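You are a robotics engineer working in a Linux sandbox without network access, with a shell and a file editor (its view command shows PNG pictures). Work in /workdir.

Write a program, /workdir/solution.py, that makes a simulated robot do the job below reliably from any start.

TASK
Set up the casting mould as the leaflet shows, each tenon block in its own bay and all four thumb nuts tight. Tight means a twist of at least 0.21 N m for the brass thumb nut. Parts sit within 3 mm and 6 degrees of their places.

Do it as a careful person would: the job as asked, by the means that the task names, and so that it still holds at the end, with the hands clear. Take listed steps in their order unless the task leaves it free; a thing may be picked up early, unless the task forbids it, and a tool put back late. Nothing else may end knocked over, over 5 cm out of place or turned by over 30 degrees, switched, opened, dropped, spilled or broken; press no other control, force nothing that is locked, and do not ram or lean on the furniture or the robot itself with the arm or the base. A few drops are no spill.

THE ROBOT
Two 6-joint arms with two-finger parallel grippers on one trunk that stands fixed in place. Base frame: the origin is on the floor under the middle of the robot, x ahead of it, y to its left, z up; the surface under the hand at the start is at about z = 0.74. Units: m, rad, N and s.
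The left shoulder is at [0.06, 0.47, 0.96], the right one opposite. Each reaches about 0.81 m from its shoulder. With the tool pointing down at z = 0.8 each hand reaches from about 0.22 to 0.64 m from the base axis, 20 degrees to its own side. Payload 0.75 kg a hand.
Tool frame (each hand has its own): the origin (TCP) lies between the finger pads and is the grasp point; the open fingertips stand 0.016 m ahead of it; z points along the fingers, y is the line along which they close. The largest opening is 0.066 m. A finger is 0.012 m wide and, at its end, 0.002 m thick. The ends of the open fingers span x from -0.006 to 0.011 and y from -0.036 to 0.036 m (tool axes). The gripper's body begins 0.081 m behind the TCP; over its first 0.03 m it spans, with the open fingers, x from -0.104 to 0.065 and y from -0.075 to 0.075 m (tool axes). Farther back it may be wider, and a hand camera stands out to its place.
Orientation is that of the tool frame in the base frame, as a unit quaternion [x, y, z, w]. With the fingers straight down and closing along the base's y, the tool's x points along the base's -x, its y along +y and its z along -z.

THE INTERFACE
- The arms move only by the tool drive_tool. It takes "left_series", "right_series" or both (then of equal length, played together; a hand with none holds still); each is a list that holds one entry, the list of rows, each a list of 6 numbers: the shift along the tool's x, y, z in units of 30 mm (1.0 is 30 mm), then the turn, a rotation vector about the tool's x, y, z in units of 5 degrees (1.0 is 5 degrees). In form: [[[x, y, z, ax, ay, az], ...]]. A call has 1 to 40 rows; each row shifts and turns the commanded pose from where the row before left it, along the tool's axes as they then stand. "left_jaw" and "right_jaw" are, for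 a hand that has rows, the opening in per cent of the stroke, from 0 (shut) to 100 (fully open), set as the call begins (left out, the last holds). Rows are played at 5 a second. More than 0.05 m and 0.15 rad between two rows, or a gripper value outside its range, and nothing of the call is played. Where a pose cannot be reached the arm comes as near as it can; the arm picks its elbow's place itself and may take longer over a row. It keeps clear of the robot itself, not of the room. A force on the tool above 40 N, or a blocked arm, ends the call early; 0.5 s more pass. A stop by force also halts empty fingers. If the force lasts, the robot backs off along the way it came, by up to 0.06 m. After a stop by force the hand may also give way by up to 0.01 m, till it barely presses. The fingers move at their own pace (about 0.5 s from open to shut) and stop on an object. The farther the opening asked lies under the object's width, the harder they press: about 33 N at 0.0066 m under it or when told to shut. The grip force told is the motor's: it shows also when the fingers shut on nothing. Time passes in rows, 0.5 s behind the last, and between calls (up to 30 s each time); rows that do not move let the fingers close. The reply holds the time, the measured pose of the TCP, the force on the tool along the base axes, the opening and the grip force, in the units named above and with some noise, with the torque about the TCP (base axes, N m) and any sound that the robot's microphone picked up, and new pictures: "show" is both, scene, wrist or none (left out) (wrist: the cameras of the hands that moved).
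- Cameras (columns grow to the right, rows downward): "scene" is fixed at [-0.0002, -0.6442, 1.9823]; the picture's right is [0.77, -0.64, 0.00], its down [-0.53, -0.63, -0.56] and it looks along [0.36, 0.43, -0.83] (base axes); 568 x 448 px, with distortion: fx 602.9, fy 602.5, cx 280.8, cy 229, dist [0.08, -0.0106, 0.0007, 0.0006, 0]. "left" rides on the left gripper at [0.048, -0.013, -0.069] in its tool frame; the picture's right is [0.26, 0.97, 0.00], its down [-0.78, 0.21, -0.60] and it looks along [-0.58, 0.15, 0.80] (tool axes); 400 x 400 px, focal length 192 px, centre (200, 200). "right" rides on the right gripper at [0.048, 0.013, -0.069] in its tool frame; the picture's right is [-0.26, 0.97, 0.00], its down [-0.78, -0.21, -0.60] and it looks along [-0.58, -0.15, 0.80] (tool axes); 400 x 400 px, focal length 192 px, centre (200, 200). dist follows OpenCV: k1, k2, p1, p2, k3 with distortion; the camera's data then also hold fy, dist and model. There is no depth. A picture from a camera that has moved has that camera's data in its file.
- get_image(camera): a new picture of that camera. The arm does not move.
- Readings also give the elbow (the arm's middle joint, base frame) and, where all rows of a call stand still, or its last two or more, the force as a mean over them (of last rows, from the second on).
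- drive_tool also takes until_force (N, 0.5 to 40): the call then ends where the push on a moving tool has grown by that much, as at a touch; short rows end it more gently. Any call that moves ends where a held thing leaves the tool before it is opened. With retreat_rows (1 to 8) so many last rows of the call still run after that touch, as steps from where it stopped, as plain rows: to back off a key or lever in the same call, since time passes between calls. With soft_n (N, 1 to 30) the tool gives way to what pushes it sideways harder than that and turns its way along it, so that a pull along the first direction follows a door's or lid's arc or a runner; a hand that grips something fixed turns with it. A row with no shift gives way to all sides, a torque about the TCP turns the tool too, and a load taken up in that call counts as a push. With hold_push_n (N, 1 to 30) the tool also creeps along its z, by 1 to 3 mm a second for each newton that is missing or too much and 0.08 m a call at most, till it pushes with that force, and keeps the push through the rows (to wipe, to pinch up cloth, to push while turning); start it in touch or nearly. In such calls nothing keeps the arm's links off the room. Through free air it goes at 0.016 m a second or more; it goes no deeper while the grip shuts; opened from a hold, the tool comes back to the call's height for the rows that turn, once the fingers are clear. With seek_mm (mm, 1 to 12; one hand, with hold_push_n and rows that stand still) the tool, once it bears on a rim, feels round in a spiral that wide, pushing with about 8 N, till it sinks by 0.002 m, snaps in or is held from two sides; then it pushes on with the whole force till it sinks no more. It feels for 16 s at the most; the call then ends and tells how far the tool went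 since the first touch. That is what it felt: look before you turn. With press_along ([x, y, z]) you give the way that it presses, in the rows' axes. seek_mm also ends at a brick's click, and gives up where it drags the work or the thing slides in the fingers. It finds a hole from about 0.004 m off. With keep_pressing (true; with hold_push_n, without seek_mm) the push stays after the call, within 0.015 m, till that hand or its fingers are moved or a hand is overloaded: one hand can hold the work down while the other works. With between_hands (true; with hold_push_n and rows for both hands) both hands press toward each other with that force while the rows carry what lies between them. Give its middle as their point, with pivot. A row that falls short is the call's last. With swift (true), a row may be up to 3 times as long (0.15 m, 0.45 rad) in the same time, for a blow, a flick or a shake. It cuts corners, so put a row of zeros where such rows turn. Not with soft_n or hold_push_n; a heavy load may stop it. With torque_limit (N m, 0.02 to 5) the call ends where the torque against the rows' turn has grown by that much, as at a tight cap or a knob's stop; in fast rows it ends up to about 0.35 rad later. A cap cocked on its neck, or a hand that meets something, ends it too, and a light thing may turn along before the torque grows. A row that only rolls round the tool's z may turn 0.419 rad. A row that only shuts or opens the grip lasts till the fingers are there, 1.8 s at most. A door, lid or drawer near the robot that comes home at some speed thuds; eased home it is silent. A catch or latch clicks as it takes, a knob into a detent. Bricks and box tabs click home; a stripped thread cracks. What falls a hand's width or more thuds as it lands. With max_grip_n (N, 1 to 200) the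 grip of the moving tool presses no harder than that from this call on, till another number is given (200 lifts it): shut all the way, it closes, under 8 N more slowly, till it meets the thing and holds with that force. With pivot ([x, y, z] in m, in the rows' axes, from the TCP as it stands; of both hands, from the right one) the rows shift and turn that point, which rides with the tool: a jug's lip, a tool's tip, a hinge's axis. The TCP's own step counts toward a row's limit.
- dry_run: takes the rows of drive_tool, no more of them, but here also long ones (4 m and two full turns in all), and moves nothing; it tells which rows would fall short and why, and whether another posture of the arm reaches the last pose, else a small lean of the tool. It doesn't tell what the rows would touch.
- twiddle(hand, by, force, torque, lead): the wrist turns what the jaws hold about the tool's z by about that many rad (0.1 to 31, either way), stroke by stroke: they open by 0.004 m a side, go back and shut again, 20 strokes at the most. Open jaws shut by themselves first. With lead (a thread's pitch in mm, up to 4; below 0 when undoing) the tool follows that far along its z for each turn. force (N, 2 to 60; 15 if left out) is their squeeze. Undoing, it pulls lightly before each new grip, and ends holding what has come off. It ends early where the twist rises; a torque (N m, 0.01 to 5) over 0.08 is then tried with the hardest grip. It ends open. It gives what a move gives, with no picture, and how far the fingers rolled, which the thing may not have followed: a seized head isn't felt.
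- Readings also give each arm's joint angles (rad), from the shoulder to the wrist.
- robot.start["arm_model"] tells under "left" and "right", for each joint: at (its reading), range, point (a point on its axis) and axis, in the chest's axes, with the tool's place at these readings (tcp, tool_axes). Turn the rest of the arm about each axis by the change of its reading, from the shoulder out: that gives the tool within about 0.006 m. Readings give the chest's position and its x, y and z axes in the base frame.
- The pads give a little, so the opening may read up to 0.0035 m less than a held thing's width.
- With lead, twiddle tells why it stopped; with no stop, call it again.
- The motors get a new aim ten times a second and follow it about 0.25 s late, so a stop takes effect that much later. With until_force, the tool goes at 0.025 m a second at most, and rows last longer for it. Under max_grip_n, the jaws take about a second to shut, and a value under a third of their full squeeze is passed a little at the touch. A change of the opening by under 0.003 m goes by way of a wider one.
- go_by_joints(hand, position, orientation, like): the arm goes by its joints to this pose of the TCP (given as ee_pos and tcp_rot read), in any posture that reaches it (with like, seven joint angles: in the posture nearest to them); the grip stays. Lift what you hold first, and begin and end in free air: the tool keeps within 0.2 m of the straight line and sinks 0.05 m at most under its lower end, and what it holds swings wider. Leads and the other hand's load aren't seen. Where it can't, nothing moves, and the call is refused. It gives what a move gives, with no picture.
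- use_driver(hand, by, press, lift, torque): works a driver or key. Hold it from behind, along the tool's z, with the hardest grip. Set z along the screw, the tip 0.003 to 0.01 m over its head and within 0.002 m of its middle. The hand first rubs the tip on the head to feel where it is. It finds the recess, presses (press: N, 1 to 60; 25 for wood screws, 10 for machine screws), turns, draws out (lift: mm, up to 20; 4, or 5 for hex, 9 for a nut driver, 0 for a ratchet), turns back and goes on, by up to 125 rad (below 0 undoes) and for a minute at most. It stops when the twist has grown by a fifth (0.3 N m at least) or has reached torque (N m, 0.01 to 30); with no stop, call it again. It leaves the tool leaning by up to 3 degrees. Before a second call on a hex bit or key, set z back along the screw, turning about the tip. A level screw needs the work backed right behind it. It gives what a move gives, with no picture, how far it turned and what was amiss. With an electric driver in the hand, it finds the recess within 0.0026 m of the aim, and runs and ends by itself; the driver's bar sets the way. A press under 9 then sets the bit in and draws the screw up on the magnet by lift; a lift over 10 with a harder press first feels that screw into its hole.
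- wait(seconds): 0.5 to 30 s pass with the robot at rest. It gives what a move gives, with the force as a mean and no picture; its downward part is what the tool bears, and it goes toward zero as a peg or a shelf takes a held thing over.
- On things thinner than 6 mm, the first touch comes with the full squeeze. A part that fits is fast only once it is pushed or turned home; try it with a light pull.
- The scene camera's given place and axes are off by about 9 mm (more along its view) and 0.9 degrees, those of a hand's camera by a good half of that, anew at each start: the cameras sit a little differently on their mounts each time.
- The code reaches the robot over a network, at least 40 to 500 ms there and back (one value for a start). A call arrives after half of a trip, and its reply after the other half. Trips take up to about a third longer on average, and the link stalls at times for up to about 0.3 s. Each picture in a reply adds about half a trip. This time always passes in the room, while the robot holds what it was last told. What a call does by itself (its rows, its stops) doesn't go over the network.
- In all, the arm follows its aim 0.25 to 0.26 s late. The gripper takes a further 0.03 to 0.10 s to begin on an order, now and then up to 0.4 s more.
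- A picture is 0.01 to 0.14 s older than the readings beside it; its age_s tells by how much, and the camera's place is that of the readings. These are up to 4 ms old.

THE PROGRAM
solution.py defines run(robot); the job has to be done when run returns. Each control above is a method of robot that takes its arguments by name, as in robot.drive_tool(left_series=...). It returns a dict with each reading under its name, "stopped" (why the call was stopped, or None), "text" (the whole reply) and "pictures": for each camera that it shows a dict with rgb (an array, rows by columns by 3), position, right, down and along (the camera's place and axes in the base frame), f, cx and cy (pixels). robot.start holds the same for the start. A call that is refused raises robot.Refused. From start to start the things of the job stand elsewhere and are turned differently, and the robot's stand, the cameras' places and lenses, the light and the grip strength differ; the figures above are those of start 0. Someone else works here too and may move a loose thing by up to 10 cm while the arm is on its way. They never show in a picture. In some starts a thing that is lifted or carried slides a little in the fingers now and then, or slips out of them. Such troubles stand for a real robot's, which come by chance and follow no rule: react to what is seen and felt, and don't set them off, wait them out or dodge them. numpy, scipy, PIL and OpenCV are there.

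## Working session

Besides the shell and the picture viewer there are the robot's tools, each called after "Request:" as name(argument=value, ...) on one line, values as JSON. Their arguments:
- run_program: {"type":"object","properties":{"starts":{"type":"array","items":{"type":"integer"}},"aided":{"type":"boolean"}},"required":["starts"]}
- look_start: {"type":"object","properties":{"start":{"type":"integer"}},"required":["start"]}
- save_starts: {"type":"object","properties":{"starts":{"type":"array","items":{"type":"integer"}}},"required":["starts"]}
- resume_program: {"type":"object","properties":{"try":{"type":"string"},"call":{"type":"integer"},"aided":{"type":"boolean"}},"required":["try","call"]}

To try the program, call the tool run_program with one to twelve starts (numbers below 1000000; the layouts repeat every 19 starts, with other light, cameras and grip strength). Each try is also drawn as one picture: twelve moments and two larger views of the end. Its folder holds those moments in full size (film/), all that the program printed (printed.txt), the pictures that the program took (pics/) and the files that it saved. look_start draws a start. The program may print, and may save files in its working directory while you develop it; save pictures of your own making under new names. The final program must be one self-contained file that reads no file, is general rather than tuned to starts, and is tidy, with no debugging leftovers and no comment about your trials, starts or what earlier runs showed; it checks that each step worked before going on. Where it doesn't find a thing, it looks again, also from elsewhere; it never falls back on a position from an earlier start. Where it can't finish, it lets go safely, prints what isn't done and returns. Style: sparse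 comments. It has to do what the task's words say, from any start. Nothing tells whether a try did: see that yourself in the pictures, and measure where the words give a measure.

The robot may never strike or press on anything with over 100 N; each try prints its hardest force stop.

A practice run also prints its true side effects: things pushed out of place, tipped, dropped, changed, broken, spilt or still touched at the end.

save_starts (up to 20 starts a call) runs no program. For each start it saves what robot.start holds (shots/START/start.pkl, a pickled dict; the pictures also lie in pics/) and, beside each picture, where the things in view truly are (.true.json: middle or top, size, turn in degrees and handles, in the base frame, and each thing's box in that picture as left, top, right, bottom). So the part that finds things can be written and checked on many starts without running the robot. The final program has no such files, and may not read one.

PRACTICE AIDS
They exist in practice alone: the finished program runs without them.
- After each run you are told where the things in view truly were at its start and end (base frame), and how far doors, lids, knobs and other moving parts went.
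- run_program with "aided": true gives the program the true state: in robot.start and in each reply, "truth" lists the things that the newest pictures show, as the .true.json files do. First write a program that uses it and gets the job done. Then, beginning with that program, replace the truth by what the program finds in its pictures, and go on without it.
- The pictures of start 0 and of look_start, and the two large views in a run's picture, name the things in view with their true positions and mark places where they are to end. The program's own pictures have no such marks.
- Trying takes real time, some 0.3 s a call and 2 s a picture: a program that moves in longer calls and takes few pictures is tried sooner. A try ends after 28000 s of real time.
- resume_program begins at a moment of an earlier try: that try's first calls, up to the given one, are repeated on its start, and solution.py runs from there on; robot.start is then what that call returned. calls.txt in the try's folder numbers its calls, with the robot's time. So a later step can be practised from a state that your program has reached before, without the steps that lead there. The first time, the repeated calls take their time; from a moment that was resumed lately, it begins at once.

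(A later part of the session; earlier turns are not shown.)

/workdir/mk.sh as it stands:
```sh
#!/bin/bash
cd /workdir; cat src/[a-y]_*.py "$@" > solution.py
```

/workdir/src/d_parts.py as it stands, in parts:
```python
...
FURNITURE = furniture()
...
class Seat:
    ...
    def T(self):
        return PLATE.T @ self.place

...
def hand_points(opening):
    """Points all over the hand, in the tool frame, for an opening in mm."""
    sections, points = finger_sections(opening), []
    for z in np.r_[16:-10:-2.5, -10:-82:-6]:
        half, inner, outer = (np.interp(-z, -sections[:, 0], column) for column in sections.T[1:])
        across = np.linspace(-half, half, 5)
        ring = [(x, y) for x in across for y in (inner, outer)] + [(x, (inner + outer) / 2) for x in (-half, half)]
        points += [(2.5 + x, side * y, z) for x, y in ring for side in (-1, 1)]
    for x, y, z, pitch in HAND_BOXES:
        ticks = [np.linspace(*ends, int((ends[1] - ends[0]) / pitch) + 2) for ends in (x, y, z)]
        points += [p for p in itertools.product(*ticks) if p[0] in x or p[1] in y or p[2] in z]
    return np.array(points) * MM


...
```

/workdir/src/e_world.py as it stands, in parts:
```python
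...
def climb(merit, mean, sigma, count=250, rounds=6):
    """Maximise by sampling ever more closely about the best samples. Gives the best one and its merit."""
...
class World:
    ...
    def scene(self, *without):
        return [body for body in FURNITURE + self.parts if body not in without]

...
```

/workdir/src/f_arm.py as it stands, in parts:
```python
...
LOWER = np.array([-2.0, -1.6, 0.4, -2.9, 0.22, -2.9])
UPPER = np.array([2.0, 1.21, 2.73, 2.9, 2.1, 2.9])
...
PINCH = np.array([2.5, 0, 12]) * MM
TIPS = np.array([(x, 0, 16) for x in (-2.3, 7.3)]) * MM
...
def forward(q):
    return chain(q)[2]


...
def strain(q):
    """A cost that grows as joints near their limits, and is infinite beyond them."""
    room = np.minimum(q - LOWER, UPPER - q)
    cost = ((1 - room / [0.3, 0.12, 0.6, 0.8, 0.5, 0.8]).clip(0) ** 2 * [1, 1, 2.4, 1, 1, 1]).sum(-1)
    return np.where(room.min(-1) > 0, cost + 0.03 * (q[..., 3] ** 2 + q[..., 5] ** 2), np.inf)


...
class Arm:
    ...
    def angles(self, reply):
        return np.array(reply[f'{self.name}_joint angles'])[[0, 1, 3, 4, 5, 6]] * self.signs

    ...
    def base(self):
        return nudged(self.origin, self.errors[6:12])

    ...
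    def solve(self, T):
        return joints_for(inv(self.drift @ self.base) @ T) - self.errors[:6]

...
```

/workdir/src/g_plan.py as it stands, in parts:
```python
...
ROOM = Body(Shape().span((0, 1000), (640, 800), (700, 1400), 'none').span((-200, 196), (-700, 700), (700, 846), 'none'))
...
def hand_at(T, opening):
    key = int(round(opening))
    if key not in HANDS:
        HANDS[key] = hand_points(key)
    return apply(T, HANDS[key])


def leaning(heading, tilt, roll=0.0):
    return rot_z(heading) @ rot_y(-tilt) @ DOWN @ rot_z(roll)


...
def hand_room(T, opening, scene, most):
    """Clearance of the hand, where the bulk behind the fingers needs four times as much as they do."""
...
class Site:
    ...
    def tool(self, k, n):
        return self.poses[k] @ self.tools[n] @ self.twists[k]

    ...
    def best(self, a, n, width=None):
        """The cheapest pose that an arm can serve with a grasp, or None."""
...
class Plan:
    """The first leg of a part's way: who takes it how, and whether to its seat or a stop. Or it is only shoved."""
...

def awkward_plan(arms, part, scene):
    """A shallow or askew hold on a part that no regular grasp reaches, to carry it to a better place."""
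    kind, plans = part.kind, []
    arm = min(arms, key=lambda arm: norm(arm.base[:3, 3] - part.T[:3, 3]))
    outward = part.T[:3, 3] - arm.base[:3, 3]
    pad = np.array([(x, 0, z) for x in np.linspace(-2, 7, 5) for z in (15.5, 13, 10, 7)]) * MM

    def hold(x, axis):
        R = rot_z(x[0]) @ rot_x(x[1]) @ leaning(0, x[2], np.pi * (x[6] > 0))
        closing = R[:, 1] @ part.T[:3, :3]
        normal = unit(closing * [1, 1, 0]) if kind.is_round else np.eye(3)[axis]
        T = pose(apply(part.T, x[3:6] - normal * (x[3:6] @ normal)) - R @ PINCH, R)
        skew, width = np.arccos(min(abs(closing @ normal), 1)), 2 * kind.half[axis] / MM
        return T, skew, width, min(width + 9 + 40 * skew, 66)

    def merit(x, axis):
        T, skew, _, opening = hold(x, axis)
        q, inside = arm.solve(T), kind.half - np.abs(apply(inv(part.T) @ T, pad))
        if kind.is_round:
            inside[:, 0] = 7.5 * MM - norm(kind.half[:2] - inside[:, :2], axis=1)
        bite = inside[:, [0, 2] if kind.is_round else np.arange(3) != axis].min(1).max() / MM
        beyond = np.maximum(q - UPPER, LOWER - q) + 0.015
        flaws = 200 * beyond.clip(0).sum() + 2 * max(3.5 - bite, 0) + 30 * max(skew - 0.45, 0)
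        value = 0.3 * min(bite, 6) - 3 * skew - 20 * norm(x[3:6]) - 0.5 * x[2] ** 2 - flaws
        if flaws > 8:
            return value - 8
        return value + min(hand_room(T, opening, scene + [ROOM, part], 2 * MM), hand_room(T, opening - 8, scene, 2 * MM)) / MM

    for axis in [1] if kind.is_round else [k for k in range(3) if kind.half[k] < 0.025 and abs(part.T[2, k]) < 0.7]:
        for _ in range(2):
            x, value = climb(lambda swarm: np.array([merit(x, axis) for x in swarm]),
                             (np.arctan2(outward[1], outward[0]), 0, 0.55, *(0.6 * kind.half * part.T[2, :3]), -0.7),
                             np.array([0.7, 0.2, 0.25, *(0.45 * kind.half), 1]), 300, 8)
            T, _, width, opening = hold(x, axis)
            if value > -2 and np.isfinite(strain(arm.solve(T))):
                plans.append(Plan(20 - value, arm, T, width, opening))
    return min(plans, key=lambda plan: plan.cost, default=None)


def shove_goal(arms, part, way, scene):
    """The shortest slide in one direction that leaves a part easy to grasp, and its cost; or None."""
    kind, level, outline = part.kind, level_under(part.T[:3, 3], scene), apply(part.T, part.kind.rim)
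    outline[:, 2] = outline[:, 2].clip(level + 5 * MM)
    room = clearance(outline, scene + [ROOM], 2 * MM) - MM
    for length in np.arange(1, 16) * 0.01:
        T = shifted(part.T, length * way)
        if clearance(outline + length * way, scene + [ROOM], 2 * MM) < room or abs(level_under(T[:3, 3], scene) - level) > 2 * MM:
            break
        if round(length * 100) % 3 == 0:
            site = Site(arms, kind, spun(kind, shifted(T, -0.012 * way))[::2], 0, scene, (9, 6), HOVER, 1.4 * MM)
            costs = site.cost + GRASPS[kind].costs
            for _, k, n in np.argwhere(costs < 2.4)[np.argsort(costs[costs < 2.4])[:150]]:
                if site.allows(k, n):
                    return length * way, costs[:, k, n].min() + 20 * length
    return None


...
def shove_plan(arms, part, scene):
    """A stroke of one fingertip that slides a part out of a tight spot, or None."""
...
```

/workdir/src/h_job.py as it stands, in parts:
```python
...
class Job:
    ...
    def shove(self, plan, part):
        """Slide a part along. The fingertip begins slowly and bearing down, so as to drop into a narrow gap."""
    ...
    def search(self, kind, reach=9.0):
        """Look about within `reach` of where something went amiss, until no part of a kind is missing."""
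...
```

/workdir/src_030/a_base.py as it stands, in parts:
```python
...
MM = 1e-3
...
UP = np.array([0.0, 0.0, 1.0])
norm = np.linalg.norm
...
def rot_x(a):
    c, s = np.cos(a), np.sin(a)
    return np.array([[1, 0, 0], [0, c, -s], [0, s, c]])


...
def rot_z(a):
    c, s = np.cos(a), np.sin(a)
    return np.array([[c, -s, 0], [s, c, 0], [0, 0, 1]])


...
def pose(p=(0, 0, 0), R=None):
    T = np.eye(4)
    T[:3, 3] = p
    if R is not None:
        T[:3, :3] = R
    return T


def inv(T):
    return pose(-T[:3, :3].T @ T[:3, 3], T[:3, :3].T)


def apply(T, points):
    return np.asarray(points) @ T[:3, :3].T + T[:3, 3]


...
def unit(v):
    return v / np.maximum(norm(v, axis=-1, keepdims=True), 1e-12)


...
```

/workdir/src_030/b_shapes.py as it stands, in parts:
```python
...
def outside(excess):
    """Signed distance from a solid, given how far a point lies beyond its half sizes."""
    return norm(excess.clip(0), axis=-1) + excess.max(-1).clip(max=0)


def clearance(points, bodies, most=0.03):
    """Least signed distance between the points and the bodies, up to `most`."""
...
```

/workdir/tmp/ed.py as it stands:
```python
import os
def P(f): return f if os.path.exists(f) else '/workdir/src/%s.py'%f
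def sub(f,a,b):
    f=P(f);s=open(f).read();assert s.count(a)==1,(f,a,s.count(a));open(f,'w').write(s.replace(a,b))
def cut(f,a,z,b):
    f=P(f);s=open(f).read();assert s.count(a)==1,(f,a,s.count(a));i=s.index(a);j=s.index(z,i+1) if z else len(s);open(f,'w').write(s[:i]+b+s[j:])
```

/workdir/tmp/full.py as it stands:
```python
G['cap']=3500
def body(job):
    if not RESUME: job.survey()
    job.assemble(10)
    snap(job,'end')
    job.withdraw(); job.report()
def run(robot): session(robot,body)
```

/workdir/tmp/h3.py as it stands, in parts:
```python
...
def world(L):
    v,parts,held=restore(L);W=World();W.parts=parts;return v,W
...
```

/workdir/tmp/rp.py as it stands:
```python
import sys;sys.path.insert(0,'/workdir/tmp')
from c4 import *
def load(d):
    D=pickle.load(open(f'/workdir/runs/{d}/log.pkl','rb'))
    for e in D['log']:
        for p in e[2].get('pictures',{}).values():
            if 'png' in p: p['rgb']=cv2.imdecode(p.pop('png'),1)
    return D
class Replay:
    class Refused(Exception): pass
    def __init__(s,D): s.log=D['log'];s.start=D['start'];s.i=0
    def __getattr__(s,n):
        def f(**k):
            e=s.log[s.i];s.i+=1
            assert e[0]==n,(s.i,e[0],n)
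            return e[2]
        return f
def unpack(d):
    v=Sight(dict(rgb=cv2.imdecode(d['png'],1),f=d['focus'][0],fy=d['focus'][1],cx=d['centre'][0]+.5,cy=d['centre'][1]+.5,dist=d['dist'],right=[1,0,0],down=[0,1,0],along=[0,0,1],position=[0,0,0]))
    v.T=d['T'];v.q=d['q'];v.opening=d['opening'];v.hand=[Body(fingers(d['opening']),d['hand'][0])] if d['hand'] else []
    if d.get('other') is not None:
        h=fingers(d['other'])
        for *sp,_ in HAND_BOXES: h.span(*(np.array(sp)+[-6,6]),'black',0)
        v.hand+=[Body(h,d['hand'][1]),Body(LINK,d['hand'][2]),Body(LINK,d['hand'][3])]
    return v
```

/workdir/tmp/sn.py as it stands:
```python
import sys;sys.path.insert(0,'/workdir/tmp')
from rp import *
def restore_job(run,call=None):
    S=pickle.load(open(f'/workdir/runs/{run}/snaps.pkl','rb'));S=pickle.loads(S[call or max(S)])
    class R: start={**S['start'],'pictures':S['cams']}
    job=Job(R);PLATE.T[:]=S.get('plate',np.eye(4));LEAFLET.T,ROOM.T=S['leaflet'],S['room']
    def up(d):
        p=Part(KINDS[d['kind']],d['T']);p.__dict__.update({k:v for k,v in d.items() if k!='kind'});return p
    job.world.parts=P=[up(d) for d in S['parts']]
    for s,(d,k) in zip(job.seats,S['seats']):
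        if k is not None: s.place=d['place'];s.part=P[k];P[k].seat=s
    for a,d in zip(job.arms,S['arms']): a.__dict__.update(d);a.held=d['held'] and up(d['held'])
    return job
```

```bash
cd /workdir/tmp && cat > hp.py <<'E'
from sn import *
run,a,b,h=sys.argv[1],int(sys.argv[2]),int(sys.argv[3]),1
D=pickle.load(open(f'/workdir/runs/{run}/log.pkl','rb'));L=D['log']
lk=[l for l in D['looks'] if l['call']<=a and l['arm']=='right'][-1]
job=restore_job(sys.argv[4]);arm=job.arms[1];arm.errors=L[a-1][4][1][1]
q0=lk['view']['q']
for n in range(a,b+1):
    nm,k,r,_,A=L[n-1]
    if nm!='drive_tool' or 'right_series' not in k: continue
    q=arm.angles(r);T=lk['tool']@inv(forward(q0+arm.errors[:6]))@forward(q+arm.errors[:6]);Ta=lk['tool']@inv(forward(q0+arm.errors[:6]))@forward(A[1][0]+arm.errors[:6]);w=r['right_grip_width']/2
    tips=apply(T,np.array([(x,s*w*1e3,16) for s in (-1,1) for x in (-2.3,7.3)])*MM)*1e3
    P=hand_at(T,w*2e3);d=np.array([clearance(p,FURNITURE) for p in P]);kk=d.argmin()
    print(n,len(k['right_series'][0]),'q',q.round(2),'low tips',[tips[i:i+2][tips[i:i+2,2].argmin()].round(1).tolist() for i in (0,2)],'aimz %.0f'%((Ta[2,3]-T[2,3])*1e3),'F',np.round(r['right_wrist_force']).astype(int),'clr %.1f'%(d[kk]*1e3),(hand_at(np.eye(4),w*2e3)[kk]*1e3).round(0),(P[kk]*1e3).round(0))
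E
grep -n "confirm\|plan\|land" ../runs/035_start34/trace.txt | head -8 | cut -c1-110; python3 hp.py 035_start34 34 46 030_start34;  grep -n "confirm\|plan\|land\|TROU" ../runs/035_start42/trace.txt | head -5 | cut -c1-110; python3 hp.py 035_start42 32 44 030_start42
```

```text
2:29 t45 plan thumb nut [182.0, -276.0, -1.0] tilt39 right c16.0 lean35 [13.0, 0.0, 19.0] SHOVE[-0.0, -150.0, 
4:31 t60  confirm True fit0.65 [1.9, -0.7, -3.1][-28.7, 26.4, 0.0]
5:31 t60 plan thumb nut [184.0, -277.0, -4.0] tilt0 right c16.0 lean35 [14.0, -7.0, 11.0] SHOVE[-0.0, -120.0, 
7:33 t69  confirm True fit0.49 [1.2, -0.8, -0.6][0.0, 0.0, -0.0]
8:36 t74  land [1.3, 1.0]
9:42 t89 plan thumb nut [185.0, -398.0, -5.0] tilt0 right c0.8 lean35 [-0.0, 0.0, 2.0] direct
11:45 t95  confirm False fit0.49 [0.0, 0.0, 0.0][0.0, 0.0, 0.0]
12:45 t95 plan thumb nut [-179.0, -304.0, -4.0] tilt0 right c0.6 lean30 [-0.0, 0.0, 2.0] direct
34 1 q [ 0.53  1.09  0.71 -0.39  0.85 -2.43] low tips [[187.1, -256.0, 46.1], [187.4, -321.8, 46.0]] aimz 12 F [-19 -12   3] clr 30.0 [ -2. -33.  16.] [ 187. -256.   46.]
35 6 q [ 0.52  1.17  0.68 -0.4   0.82 -2.41] low tips [[190.0, -259.9, 8.1], [189.7, -325.7, 8.1]] aimz 50 F [-14  -8   6] clr 6.5 [ -9.  47. -10.] [ 169. -340.   25.]
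36 6 q [ 0.52  1.16  0.7  -0.41  0.8  -2.4 ] low tips [[189.0, -259.0, 8.7], [189.2, -324.8, 8.5]] aimz 11 F [-9 -6  4] clr 6.3 [-9. 46. -9.] [ 169. -338.   25.]
37 3 q [ 0.52  1.18  0.69 -0.42  0.79 -2.4 ] low tips [[190.6, -259.2, 4.5], [190.8, -325.0, 4.6]] aimz 15 F [-17 -12   8] clr 4.7 [ -9. -47. -10.] [ 170. -245.   22.]
38 3 q [ 0.52  1.18  0.68 -0.42  0.79 -2.4 ] low tips [[192.4, -258.4, 3.3], [192.9, -324.2, 3.4]] aimz 8 F [-10  -5   9] clr 4.2 [-11. -49. -16.] [ 167. -242.   24.]
39 8 q [ 0.52  1.16  0.73 -0.42  0.75 -2.41] low tips [[190.2, -260.2, 4.3], [191.6, -325.8, 3.9]] aimz 3 F [25 15 -4] clr 3.8 [ -9. -47. -10.] [ 169. -247.   21.]
40 3 q [ 0.52  1.14  0.76 -0.42  0.74 -2.4 ] low tips [[189.1, -262.9, 5.3], [190.4, -328.5, 5.0]] aimz 17 F [23 14 -4] clr 3.4 [ -9. -47. -10.] [ 168. -249.   22.]
41 29 q [ 0.34  0.94  1.18 -0.39  0.48 -2.49] low tips [[188.1, -373.1, 5.2], [188.0, -439.0, 3.6]] aimz 20 F [18  8 -4] clr 2.9 [ -9. -34. -10.] [ 167. -372.   22.]
42 7 q [ 0.34  0.86  1.18 -0.35  0.57 -2.56] low tips [[185.6, -376.3, 43.5], [185.9, -442.2, 43.4]] aimz -22 F [ 3  1 -7] clr 30.0 [ -2. -33.  16.] [ 186. -376.   43.]
44 21 q [ 0.15  1.01  0.91  0.61  0.91 -1.17] low tips [[212.2, -417.9, 35.4], [156.7, -382.5, 35.6]] aimz 33 F [-21  -3   4] clr 15.5 [ 7. 34. 16.] [ 156. -382.   36.]
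46 18 q [ 1.1   0.42  2.04 -0.75  0.84  2.06] low tips [[-194.9, -331.9, 36.1], [-168.9, -271.4, 36.2]] aimz 9 F [ 5 10 -7] clr 30.0 [ -2. -33.  16.] [-187. -335.   41.]
2:29 t44 plan thumb nut [188.0, -285.0, -4.0] tilt0 right c19.7 lean37 [-3.0, -1.0, 8.0] stop
4:31 t63  confirm True fit0.59 [-0.2, 0.5, -0.2][0.0, 0.0, -0.0]
5:34 t68  land [2.2, 0.6]
6:44 t82 TROUBLE the fingers did not get down round the thumb nut
10:52 t97 plan thumb nut [188.0, -284.0, -4.0] tilt0 right c20.4 lean43 [-4.0, -1.0, 3.0] stop
32 1 q [ 0.3   1.11  0.69 -0.04  0.73  0.25] low tips [[193.0, -301.7, 41.2], [187.2, -260.1, 44.4]] aimz 12 F [-24  -8   2] clr 30.0 [ -2. -21.  16.] [ 201. -301.   47.]
33 6 q [ 0.3   1.16  0.7  -0.04  0.66  0.25] low tips [[193.9, -306.3, 7.7], [188.0, -264.8, 10.8]] aimz 45 F [-20  -6   5] clr 6.6 [13. 33. -7.] [ 168. -256.   26.]
34 6 q [ 0.3   1.16  0.7  -0.04  0.66  0.27] low tips [[193.2, -305.1, 6.4], [187.9, -263.5, 9.9]] aimz 12 F [-21  -8   6] clr 5.9 [13. 33. -7.] [ 168. -255.   25.]
35 3 q [ 0.3   1.18  0.7  -0.04  0.64  0.27] low tips [[194.2, -304.5, -0.6], [188.8, -262.9, 3.0]] aimz 20 F [-18  -6   6] clr 1.0 [ 14.  35. -10.] [ 166. -253.   21.]
36 2 q [ 0.3   1.18  0.7  -0.04  0.63  0.27] low tips [[195.7, -303.9, -1.9], [190.4, -262.3, 1.8]] aimz 10 F [-10  -3   8] clr 1.3 [ 17. -32. -22.] [ 166. -320.   21.]
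37 3 q [ 0.3   1.16  0.72 -0.04  0.65  0.26] low tips [[190.1, -307.5, 2.0], [184.8, -265.9, 5.4]] aimz 2 F [26  9 -9] clr 0.7 [13. 33. -7.] [ 165. -257.   21.]
38 6 q [ 0.3   1.16  0.71 -0.04  0.66  0.26] low tips [[191.4, -304.8, 4.9], [185.7, -263.2, 8.2]] aimz 28 F [-14  -5   5] clr 3.4 [13. 28. -7.] [ 167. -260.   23.]
39 3 q [ 0.3   1.18  0.7  -0.04  0.64  0.27] low tips [[194.3, -305.1, 0.4], [188.8, -263.5, 3.8]] aimz 17 F [-16  -5   8] clr 1.4 [ 14.  35. -10.] [ 166. -254.   21.]
40 2 q [ 0.3   1.18  0.7  -0.04  0.63  0.27] low tips [[195.2, -304.7, -1.1], [189.7, -263.1, 2.4]] aimz 8 F [-16  -6  10] clr 1.6 [ 14.  35. -10.] [ 167. -254.   20.]
41 3 q [ 0.3   1.16  0.72 -0.04  0.66  0.27] low tips [[189.9, -308.2, 1.8], [184.8, -266.5, 5.1]] aimz 1 F [17  4 -7] clr 0.6 [13. 33. -7.] [ 165. -258.   21.]
42 6 q [ 0.3   1.16  0.72 -0.04  0.66  0.26] low tips [[189.9, -304.9, 3.9], [184.2, -263.3, 7.2]] aimz 27 F [-20  -6   5] clr 1.8 [13. 32. -4.] [ 167. -256.   21.]
43 3 q [ 0.3   1.18  0.7  -0.04  0.65  0.27] low tips [[193.1, -305.0, 0.0], [187.7, -263.4, 3.5]] aimz 16 F [-17  -6   7] clr 0.8 [14. 34. -9.] [ 166. -254.   21.]
44 2 q [ 0.3   1.18  0.69 -0.04  0.64  0.27] low tips [[194.8, -304.4, -0.5], [189.5, -262.8, 3.1]] aimz 5 F [-12  -5   8] clr 1.6 [ 14.  35. -10.] [ 167. -253.   21.]
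```

```bash
cd /workdir/tmp && cat > hp2.py <<'E'
from sn import *
import glob,re
for f in sorted(glob.glob('/workdir/runs/03[05]_start*/trace.txt')):
    run=f.split('/')[-2];ev=[];c0=None
    for l in open(f):
        if ' plan ' in l: c0=int(l.split()[0]);pl=l;far=re.search(r'\[(1[7-9]\d|2\d\d)\.',l)
        if c0 and far and ('did not' in l or ' taken' in l): ev.append((c0,int(l.split()[0]),pl.split('plan ')[1].strip(),l.split(None,2)[2][:36].strip()))
    if not ev: continue
    D=pickle.load(open(f'/workdir/runs/{run}/log.pkl','rb'));L=D['log'];job=restore_job('030_'+run[4:])
    for a,b,pl,res in ev:
        h=int('right' in pl);arm=job.arms[h];nm_=arm.name;best=(99,)
        lk=[l for l in D['looks'] if l['call']<=a+3 and l['arm']==nm_][-1];arm.errors=L[lk['call']][4][h][1];q0=lk['view']['q'];cl=[]
        for n in range(lk['call']+1,b+1):
            nm,k,r,_,A=L[n-1]
            if nm!='drive_tool' or nm_+'_series' not in k: continue
            q=arm.angles(r);T=lk['tool']@inv(forward(q0+arm.errors[:6]))@forward(q+arm.errors[:6]);w=r[nm_+'_grip_width']*1e3
            H=hand_points(w);H=H[H[:,2]>-.05];P=apply(T,H);d=outside(np.abs(P[:,[0,2]]-[.161,.0101])-[.0043,.0101])+(np.abs(P[:,1])>.38);kk=d.argmin()
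            cl.append(d[kk]*1e3)
            if d[kk]<best[0]: best=(d[kk],(H[kk]*1e3).round(0).tolist(),round(q[1],2))
        print(run[:3],run[-2:],pl[:46].replace('.0',''),'|',res[8:],'| clr',np.sort(cl)[:4].round(1),*best[1:])
E
OPENBLAS_NUM_THREADS=1 python3 hp2.py 2>&1 | cut -c1-170
```

```text
030 32 red tenon block [219, -296, 4] tilt0 rig | 0.4, -0.0, -1.2][-0.1, 0.5, | clr [ 3.2  5.7 24.7 25.6] [20.0, 46.0, -28.0] 1.1
030 32 thumb nut [189, 275, -4] tilt0 left c0.5 | 0.8, -1.0, 0.9][-0.1, 0.2, 0 | clr [ 2.3  2.7  8.5 10.4] [16.0, -40.0, -16.0] 1.1
030 34 thumb nut [184, -277, -4] tilt0 right c1 | the fingers did not get down | clr [2.8 3.1 3.5 3.5] [-8.0, -33.0, -7.0] 1.17
030 34 thumb nut [184, -277, -4] tilt0 right c1 | the fingers did not get down | clr [4.5 4.5 4.6 4.6] [-11.0, 32.0, -16.0] 1.17
030 34 thumb nut [184, -277, -4] tilt0 right c1 | the fingers did not close on | clr [-0.4 -0.2  0.8  3.1] [13.0, 30.0, -7.0] 1.19
030 35 washer [209, -336, -8] tilt0 right c0.8  | .1, 0.5, 1.7][0.1, 0.4, 0.3] | clr [ 5.5  6.4 14.  15.4] [23.0, 43.0, -34.0] 1.04
030 36 blue tenon block [195, -299, 4] tilt0 ri | the fingers did not get down | clr [4.1 4.6 4.7 4.8] [-9.0, 39.0, -10.0] 1.18
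030 36 blue tenon block [196, -299, 4] tilt0 ri | the fingers did not get down | clr [3.8 4.4 4.9 5. ] [-9.0, 39.0, -10.0] 1.18
030 36 blue tenon block [195, -299, 4] tilt0 ri | the fingers did not get down | clr [4.1 4.6 4.6 4.8] [-9.0, 39.0, -10.0] 1.18
030 36 blue tenon block [195, -299, 4] tilt0 ri | the fingers did not get down | clr [4.  4.5 4.8 5.2] [-9.0, 39.0, -10.0] 1.18
030 36 blue tenon block [195, -299, 4] tilt0 ri | the fingers did not get down | clr [3.9 4.5 4.6 4.7] [-9.0, 39.0, -10.0] 1.17
030 37 blue tenon block [218, -345, 4] tilt0 ri | 1.0, -0.1, -1.2][-0.1, 0.9, | clr [ 6.6  7.   7.3 20.9] [16.0, 41.0, -16.0] 1.1
030 38 end wall [196, 324, 11] tilt0 left c17 | 0.7, -0.0, -0.1][-12.9, -1.0 | clr [ 2.4  3.9 11.7 12.8] [-7.0, -27.0, -2.0] 1.2
030 38 washer [259, -366, -8] tilt0 right c3.2  | 0.1, -0.2, -0.2][0.0, 0.1, - | clr [38.7 40.  40.5 41.1] [-24.0, -46.0, -46.0] 1.2
030 38 washer [234, -273, -8] tilt0 right c1.6  | .4, -0.3, 1.0][-0.1, 0.6, -0 | clr [ 3.9  6.7 10.  14.5] [29.0, 45.0, -46.0] 1.14
030 38 thumb nut [190, -342, -4] tilt0 right c0 | 1.3, -0.4, 0.4][-0.1, 0.4, - | clr [0.5 1.9 5.4 5.5] [16.0, -33.0, -16.0] 1.09
030 40 blue tenon block [207, -295, 4] tilt0 ri | the fingers did not get down | clr [6.9 7.  7.1 7.5] [-12.0, 50.0, -22.0] 1.21
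030 40 blue tenon block [210, -297, 4] tilt0 ri | the fingers did not get down | clr [6.3 6.7 6.9 7.3] [-9.0, 45.0, -10.0] 1.18
030 40 blue tenon block [210, -297, 4] tilt0 ri | .0, 3.1, 1.3][-10.8, 0.3, -1 | clr [ 0.4  3.4 11.  12.3] [14.0, -45.0, -10.0] 1.17
030 42 thumb nut [188, -285, -4] tilt0 right c1 | .6, 0.9, 3.3][-2.9, 0.7, 2.2 | clr [0.7 0.8 1.1 5.7] [16.0, -16.0, -16.0] 1.18
030 43 end wall [208, 321, 10] tilt1 left c6.4  | .8, 5.5, -1.0][-7.2, 0.0, 0. | clr [ 2.3  8.5 14.9 16.7] [-4.0, -22.0, 8.0] 1.21
030 43 end wall [179, 63, 11] tilt0 left c17.7  | .8, 4.9, 0.6][-16.4, 5.7, 2. | clr [2.7 3.9 5.4 7.5] [7.0, -20.0, 16.0] 1.19
035 40 blue tenon block [200, -378, 4] tilt0 ri | .9, 0.8, -1.6][-0.4, 0.7, 0. | clr [5.5 5.9 7.3 8.9] [17.0, 33.0, -22.0] 1.12
035 42 thumb nut [188, -285, -4] tilt0 right c1 | the fingers did not get down | clr [0.6 0.7 0.8 1. ] [13.0, 33.0, -7.0] 1.16
035 42 thumb nut [188, -284, -4] tilt0 right c2 | the fingers did not get down | clr [2.1 2.5 3.3 3.9] [17.0, -39.0, -22.0] 1.16
035 42 thumb nut [188, -284, -4] tilt0 right c2 | the fingers did not get down | clr [1.7 2.  2.8 4.2] [17.0, 39.0, -22.0] 1.15
035 42 thumb nut [188, -284, -5] tilt0 right c1 | the fingers did not get down | clr [2.9 3.6 4.  4.3] [-9.0, -22.0, -9.0] 1.18
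035 42 thumb nut [189, -287, -4] tilt0 right c1 | the fingers did not close on | clr [3.3 3.5 4.1 5. ] [-11.0, -23.0, -16.0] 1.2
```

```bash
cd /workdir/tmp && cat > e1.py <<'E'
from ed import *
sub('d_parts','''        across = np.linspace(-half, half, 5)
        ring = [(x, y) for x in across for y in (inner, outer)] + [(x, (inner + outer) / 2) for x in (-half, half)]
''','''        across = np.linspace(-half - np.interp(-z, (-8, 6), (0, 3.5)), half, 5)
        ring = [(x, y) for x in across for y in (inner, outer)] + [(x, (inner + outer) / 2) for x in across[::4]]
''')
cut('g_plan','def awkward_plan(','def shove_goal(','''def awkward_plan(arms, part, scene):
    """A shallow or askew hold on a part that no regular grasp reaches, to carry it to a better place."""
    kind, plans = part.kind, []
    arm = min(arms, key=lambda arm: norm(arm.base[:3, 3] - part.T[:3, 3]))
    outward = part.T[:3, 3] - arm.base[:3, 3]
    pad = np.array([(x, 0, z) for x in np.linspace(-2, 7, 5) for z in (15.5, 13, 10, 7)]) * MM

    def hold(x, axis):
        R = rot_z(x[0]) @ rot_x(x[1]) @ leaning(0, x[2], np.pi * (x[6] > 0))
        closing = R[:, 1] @ part.T[:3, :3]
        normal = unit(closing * [1, 1, 0]) if kind.is_round else np.eye(3)[axis]
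        T = pose(apply(part.T, x[3:6] - normal * (x[3:6] @ normal)) - R @ PINCH, R)
        skew, width = np.arccos(min(abs(closing @ normal), 1)), 2 * kind.half[axis] / MM
        return T, normal, skew, width, min(width + 9 + 40 * skew, 66)

    def bite(T, normal, side):
        """How far the pad on one side reaches over the face that it is to press on (mm)."""
        points = apply(inv(part.T) @ T, pad + [0, side, 0])
        inside = kind.half - np.abs(points)
        if kind.is_round:
            return np.minimum(inside[:, 2], 0.6 * kind.half[0] - np.abs(points @ np.cross(UP, normal))).max() / MM
        return inside[:, normal == 0].min(1).max() / MM

    def merit(x, axis):
        T, normal, skew, _, opening = hold(x, axis)
        q, depth = arm.solve(T), min(bite(T, normal, side * kind.half[axis]) for side in (-0.7, 0.7))
        beyond = np.maximum(q - UPPER, LOWER - q) + 0.015
        flaws = 200 * beyond.clip(0).sum() + 2 * max(3.5 - depth, 0) + 30 * max(skew - 0.45, 0)
        value = 0.3 * min(depth, 6) - 3 * skew - 20 * norm(x[3:6]) - 0.5 * x[2] ** 2 - flaws
        if flaws > 8:
            return value - 8
        return value + min(hand_room(T, opening, scene + [ROOM, part], 2 * MM), hand_room(T, opening - 8, scene, 2 * MM)) / MM

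    for axis in [1] if kind.is_round else [k for k in range(3) if kind.half[k] < 0.025 and abs(part.T[2, k]) < 0.7]:
        for _ in range(3):
            x, value = climb(lambda swarm: np.array([merit(x, axis) for x in swarm]),
                             (np.arctan2(outward[1], outward[0]), 0, 0.55, *(0.6 * kind.half * part.T[2, :3]), -0.7),
                             np.array([0.7, 0.2, 0.25, *(0.45 * kind.half), 1]), 300, 8)
            T, _, _, width, opening = hold(x, axis)
            if value > -2 and np.isfinite(strain(arm.solve(T))):
                plans.append(Plan(20 - value, arm, T, width, opening))
    return min(plans, key=lambda plan: plan.cost, default=None)


''')
E
python3 e1.py; cd ..; ./mk.sh tmp/z_log.py tmp/full.py; cat > tmp/awk.py <<'E'
from sn import *
import time
for r,call,name,xy in [('030_start34',751,'thumb nut',(184,-277)),('030_start42',1039,'thumb nut',(188,-285)),('030_start40',29,'blue',(207,-295)),('030_start36',29,'blue',(195,-299)),('030_start43',193,'end wall',(178,64)),('030_start38',155,'end wall',(196,324))][int(sys.argv[1])::2]:
  job=restore_job(r,call);p=min((p for p in job.world.parts if p.kind.name.startswith(name)),key=lambda p:norm(p.T[:2,3]*1e3-xy));p.misses=0
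  for k in range(3 if 'nut' in name else 1):
    t=time.time();pl=awkward_plan(job.arms,p,job.world.scene(p));T=pl and pl.tool
    print(r[-2:],name,'%.0fs'%(time.time()-t),pl and ('c%.1f'%pl.cost,'z',T[:3,2].round(2).tolist(),'y',T[:3,1].round(2).tolist(),'q',pl.arm.solve(T).round(2).tolist(),'room %.1f'%(hand_room(T,pl.opening,job.world.scene(p),3*MM)*1e3),[((min(apply(T,TIPS+[0,s*pl.width/2e3,0]),key=lambda v:v[2])-p.T[:3,3])*1e3).round(1).tolist() for s in(-1,1)]),flush=True)
  pl=shove_plan(job.arms,p,job.world.scene(p));print('  shove',pl and (pl.shove.round(3).tolist(),pl.opening,pl.tool[:3,0].round(2).tolist()))
E
export OPENBLAS_NUM_THREADS=1; cd tmp; python3 awk.py 0 > h0.txt & python3 awk.py 1 > h1.txt; wait; cat h0.txt h1.txt | tr -d "'"
```

```text
34 thumb nut 10s (c19.3, z, [0.58, 0.11, -0.81], y, [-0.09, 0.99, 0.07], q, [0.51, 1.19, 0.67, -0.3, 0.72, 0.61], room 0.2, [[6.6, -14.0, 1.6], [3.9, 15.8, 3.6]])
34 thumb nut 7s (c19.5, z, [0.57, 0.12, -0.81], y, [-0.1, 0.99, 0.08], q, [0.51, 1.19, 0.66, -0.26, 0.72, 0.58], room 0.1, [[6.4, -13.9, 1.4], [3.6, 15.9, 3.8]])
34 thumb nut 8s (c19.4, z, [0.57, 0.12, -0.81], y, [-0.09, 0.99, 0.08], q, [0.51, 1.19, 0.67, -0.27, 0.72, 0.59], room 0.1, [[6.4, -14.0, 1.4], [3.7, 15.8, 3.7]])
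  shove ([-0.0, -0.15, 0.0], np.int64(66), [-0.82, 0.0, -0.57])
40 blue 16s (c17.4, z, [0.73, -0.07, -0.68], y, [0.19, 0.98, 0.1], q, [0.59, 1.19, 0.73, -0.86, 0.71, 1.27], room 2.6, [[-5.7, -20.8, 5.2], [2.8, 23.1, 9.9]])
  shove ([0.014, -0.089, 0.0], np.int64(66), [-0.7, -0.11, -0.71])
43 end wall 8s (c17.7, z, [0.24, -0.58, -0.78], y, [0.97, 0.13, 0.21], q, [-0.27, 1.19, 0.59, -0.61, 1.06, 1.48], room 2.0, [[-6.3, 8.2, 13.6], [9.2, 10.3, 16.9]])
  shove None
42 thumb nut 7s (c19.0, z, [0.66, 0.01, -0.75], y, [-0.0, 1.0, 0.01], q, [0.35, 1.19, 0.71, -0.4, 0.62, 0.66], room 0.4, [[5.4, -14.9, 3.2], [5.4, 15.1, 3.5]])
42 thumb nut 8s (c19.2, z, [0.6, 0.1, -0.79], y, [-0.08, 0.99, 0.06], q, [0.31, 1.19, 0.67, -0.13, 0.66, 0.38], room 0.3, [[3.7, -14.3, 2.2], [1.1, 15.5, 4.2]])
42 thumb nut 6s (c19.6, z, [0.61, 0.09, -0.79], y, [-0.1, 0.99, 0.04], q, [0.32, 1.19, 0.68, -0.17, 0.66, 0.38], room -0.1, [[3.2, -14.5, 2.9], [0.3, 15.3, 4.0]])
  shove None
36 blue 13s (c16.9, z, [0.69, -0.19, -0.7], y, [0.28, 0.96, 0.01], q, [0.43, 1.19, 0.71, -0.81, 0.74, 1.15], room 2.1, [[-8.0, -14.2, 8.4], [0.9, 16.5, 8.8]])
  shove ([-0.003, -0.09, 0.0], np.int64(66), [-0.71, 0.02, -0.71])
38 end wall 6s (c17.1, z, [0.21, -0.05, -0.98], y, [-0.97, 0.1, -0.21], q, [-0.21, 1.19, 0.5, 0.03, 1.25, -1.68], room 3.0, [[8.8, 1.0, 7.5], [-6.8, 2.7, 4.1]])
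  shove None
```

```bash
cd /workdir; ls; cat mk.sh; wc -l src/*
```

```text
ba.py
dev.py
e1.py
e2.py
e3.py
e4.py
e5.py
geo.py
kin.py
kin2.py
lib0.py
mk.sh
mont.py
pics
runs
shots
solution.py
src
src_030
start0
tmp
#!/bin/bash
cd /workdir; cat src/[a-y]_*.py "$@" > solution.py
    93 src/a_base.py
   155 src/b_shapes.py
   267 src/c_vision.py
   216 src/d_parts.py
   432 src/e_world.py
   315 src/f_arm.py
   478 src/g_plan.py
   691 src/h_job.py
    11 src/i_run.py
  2658 total
```

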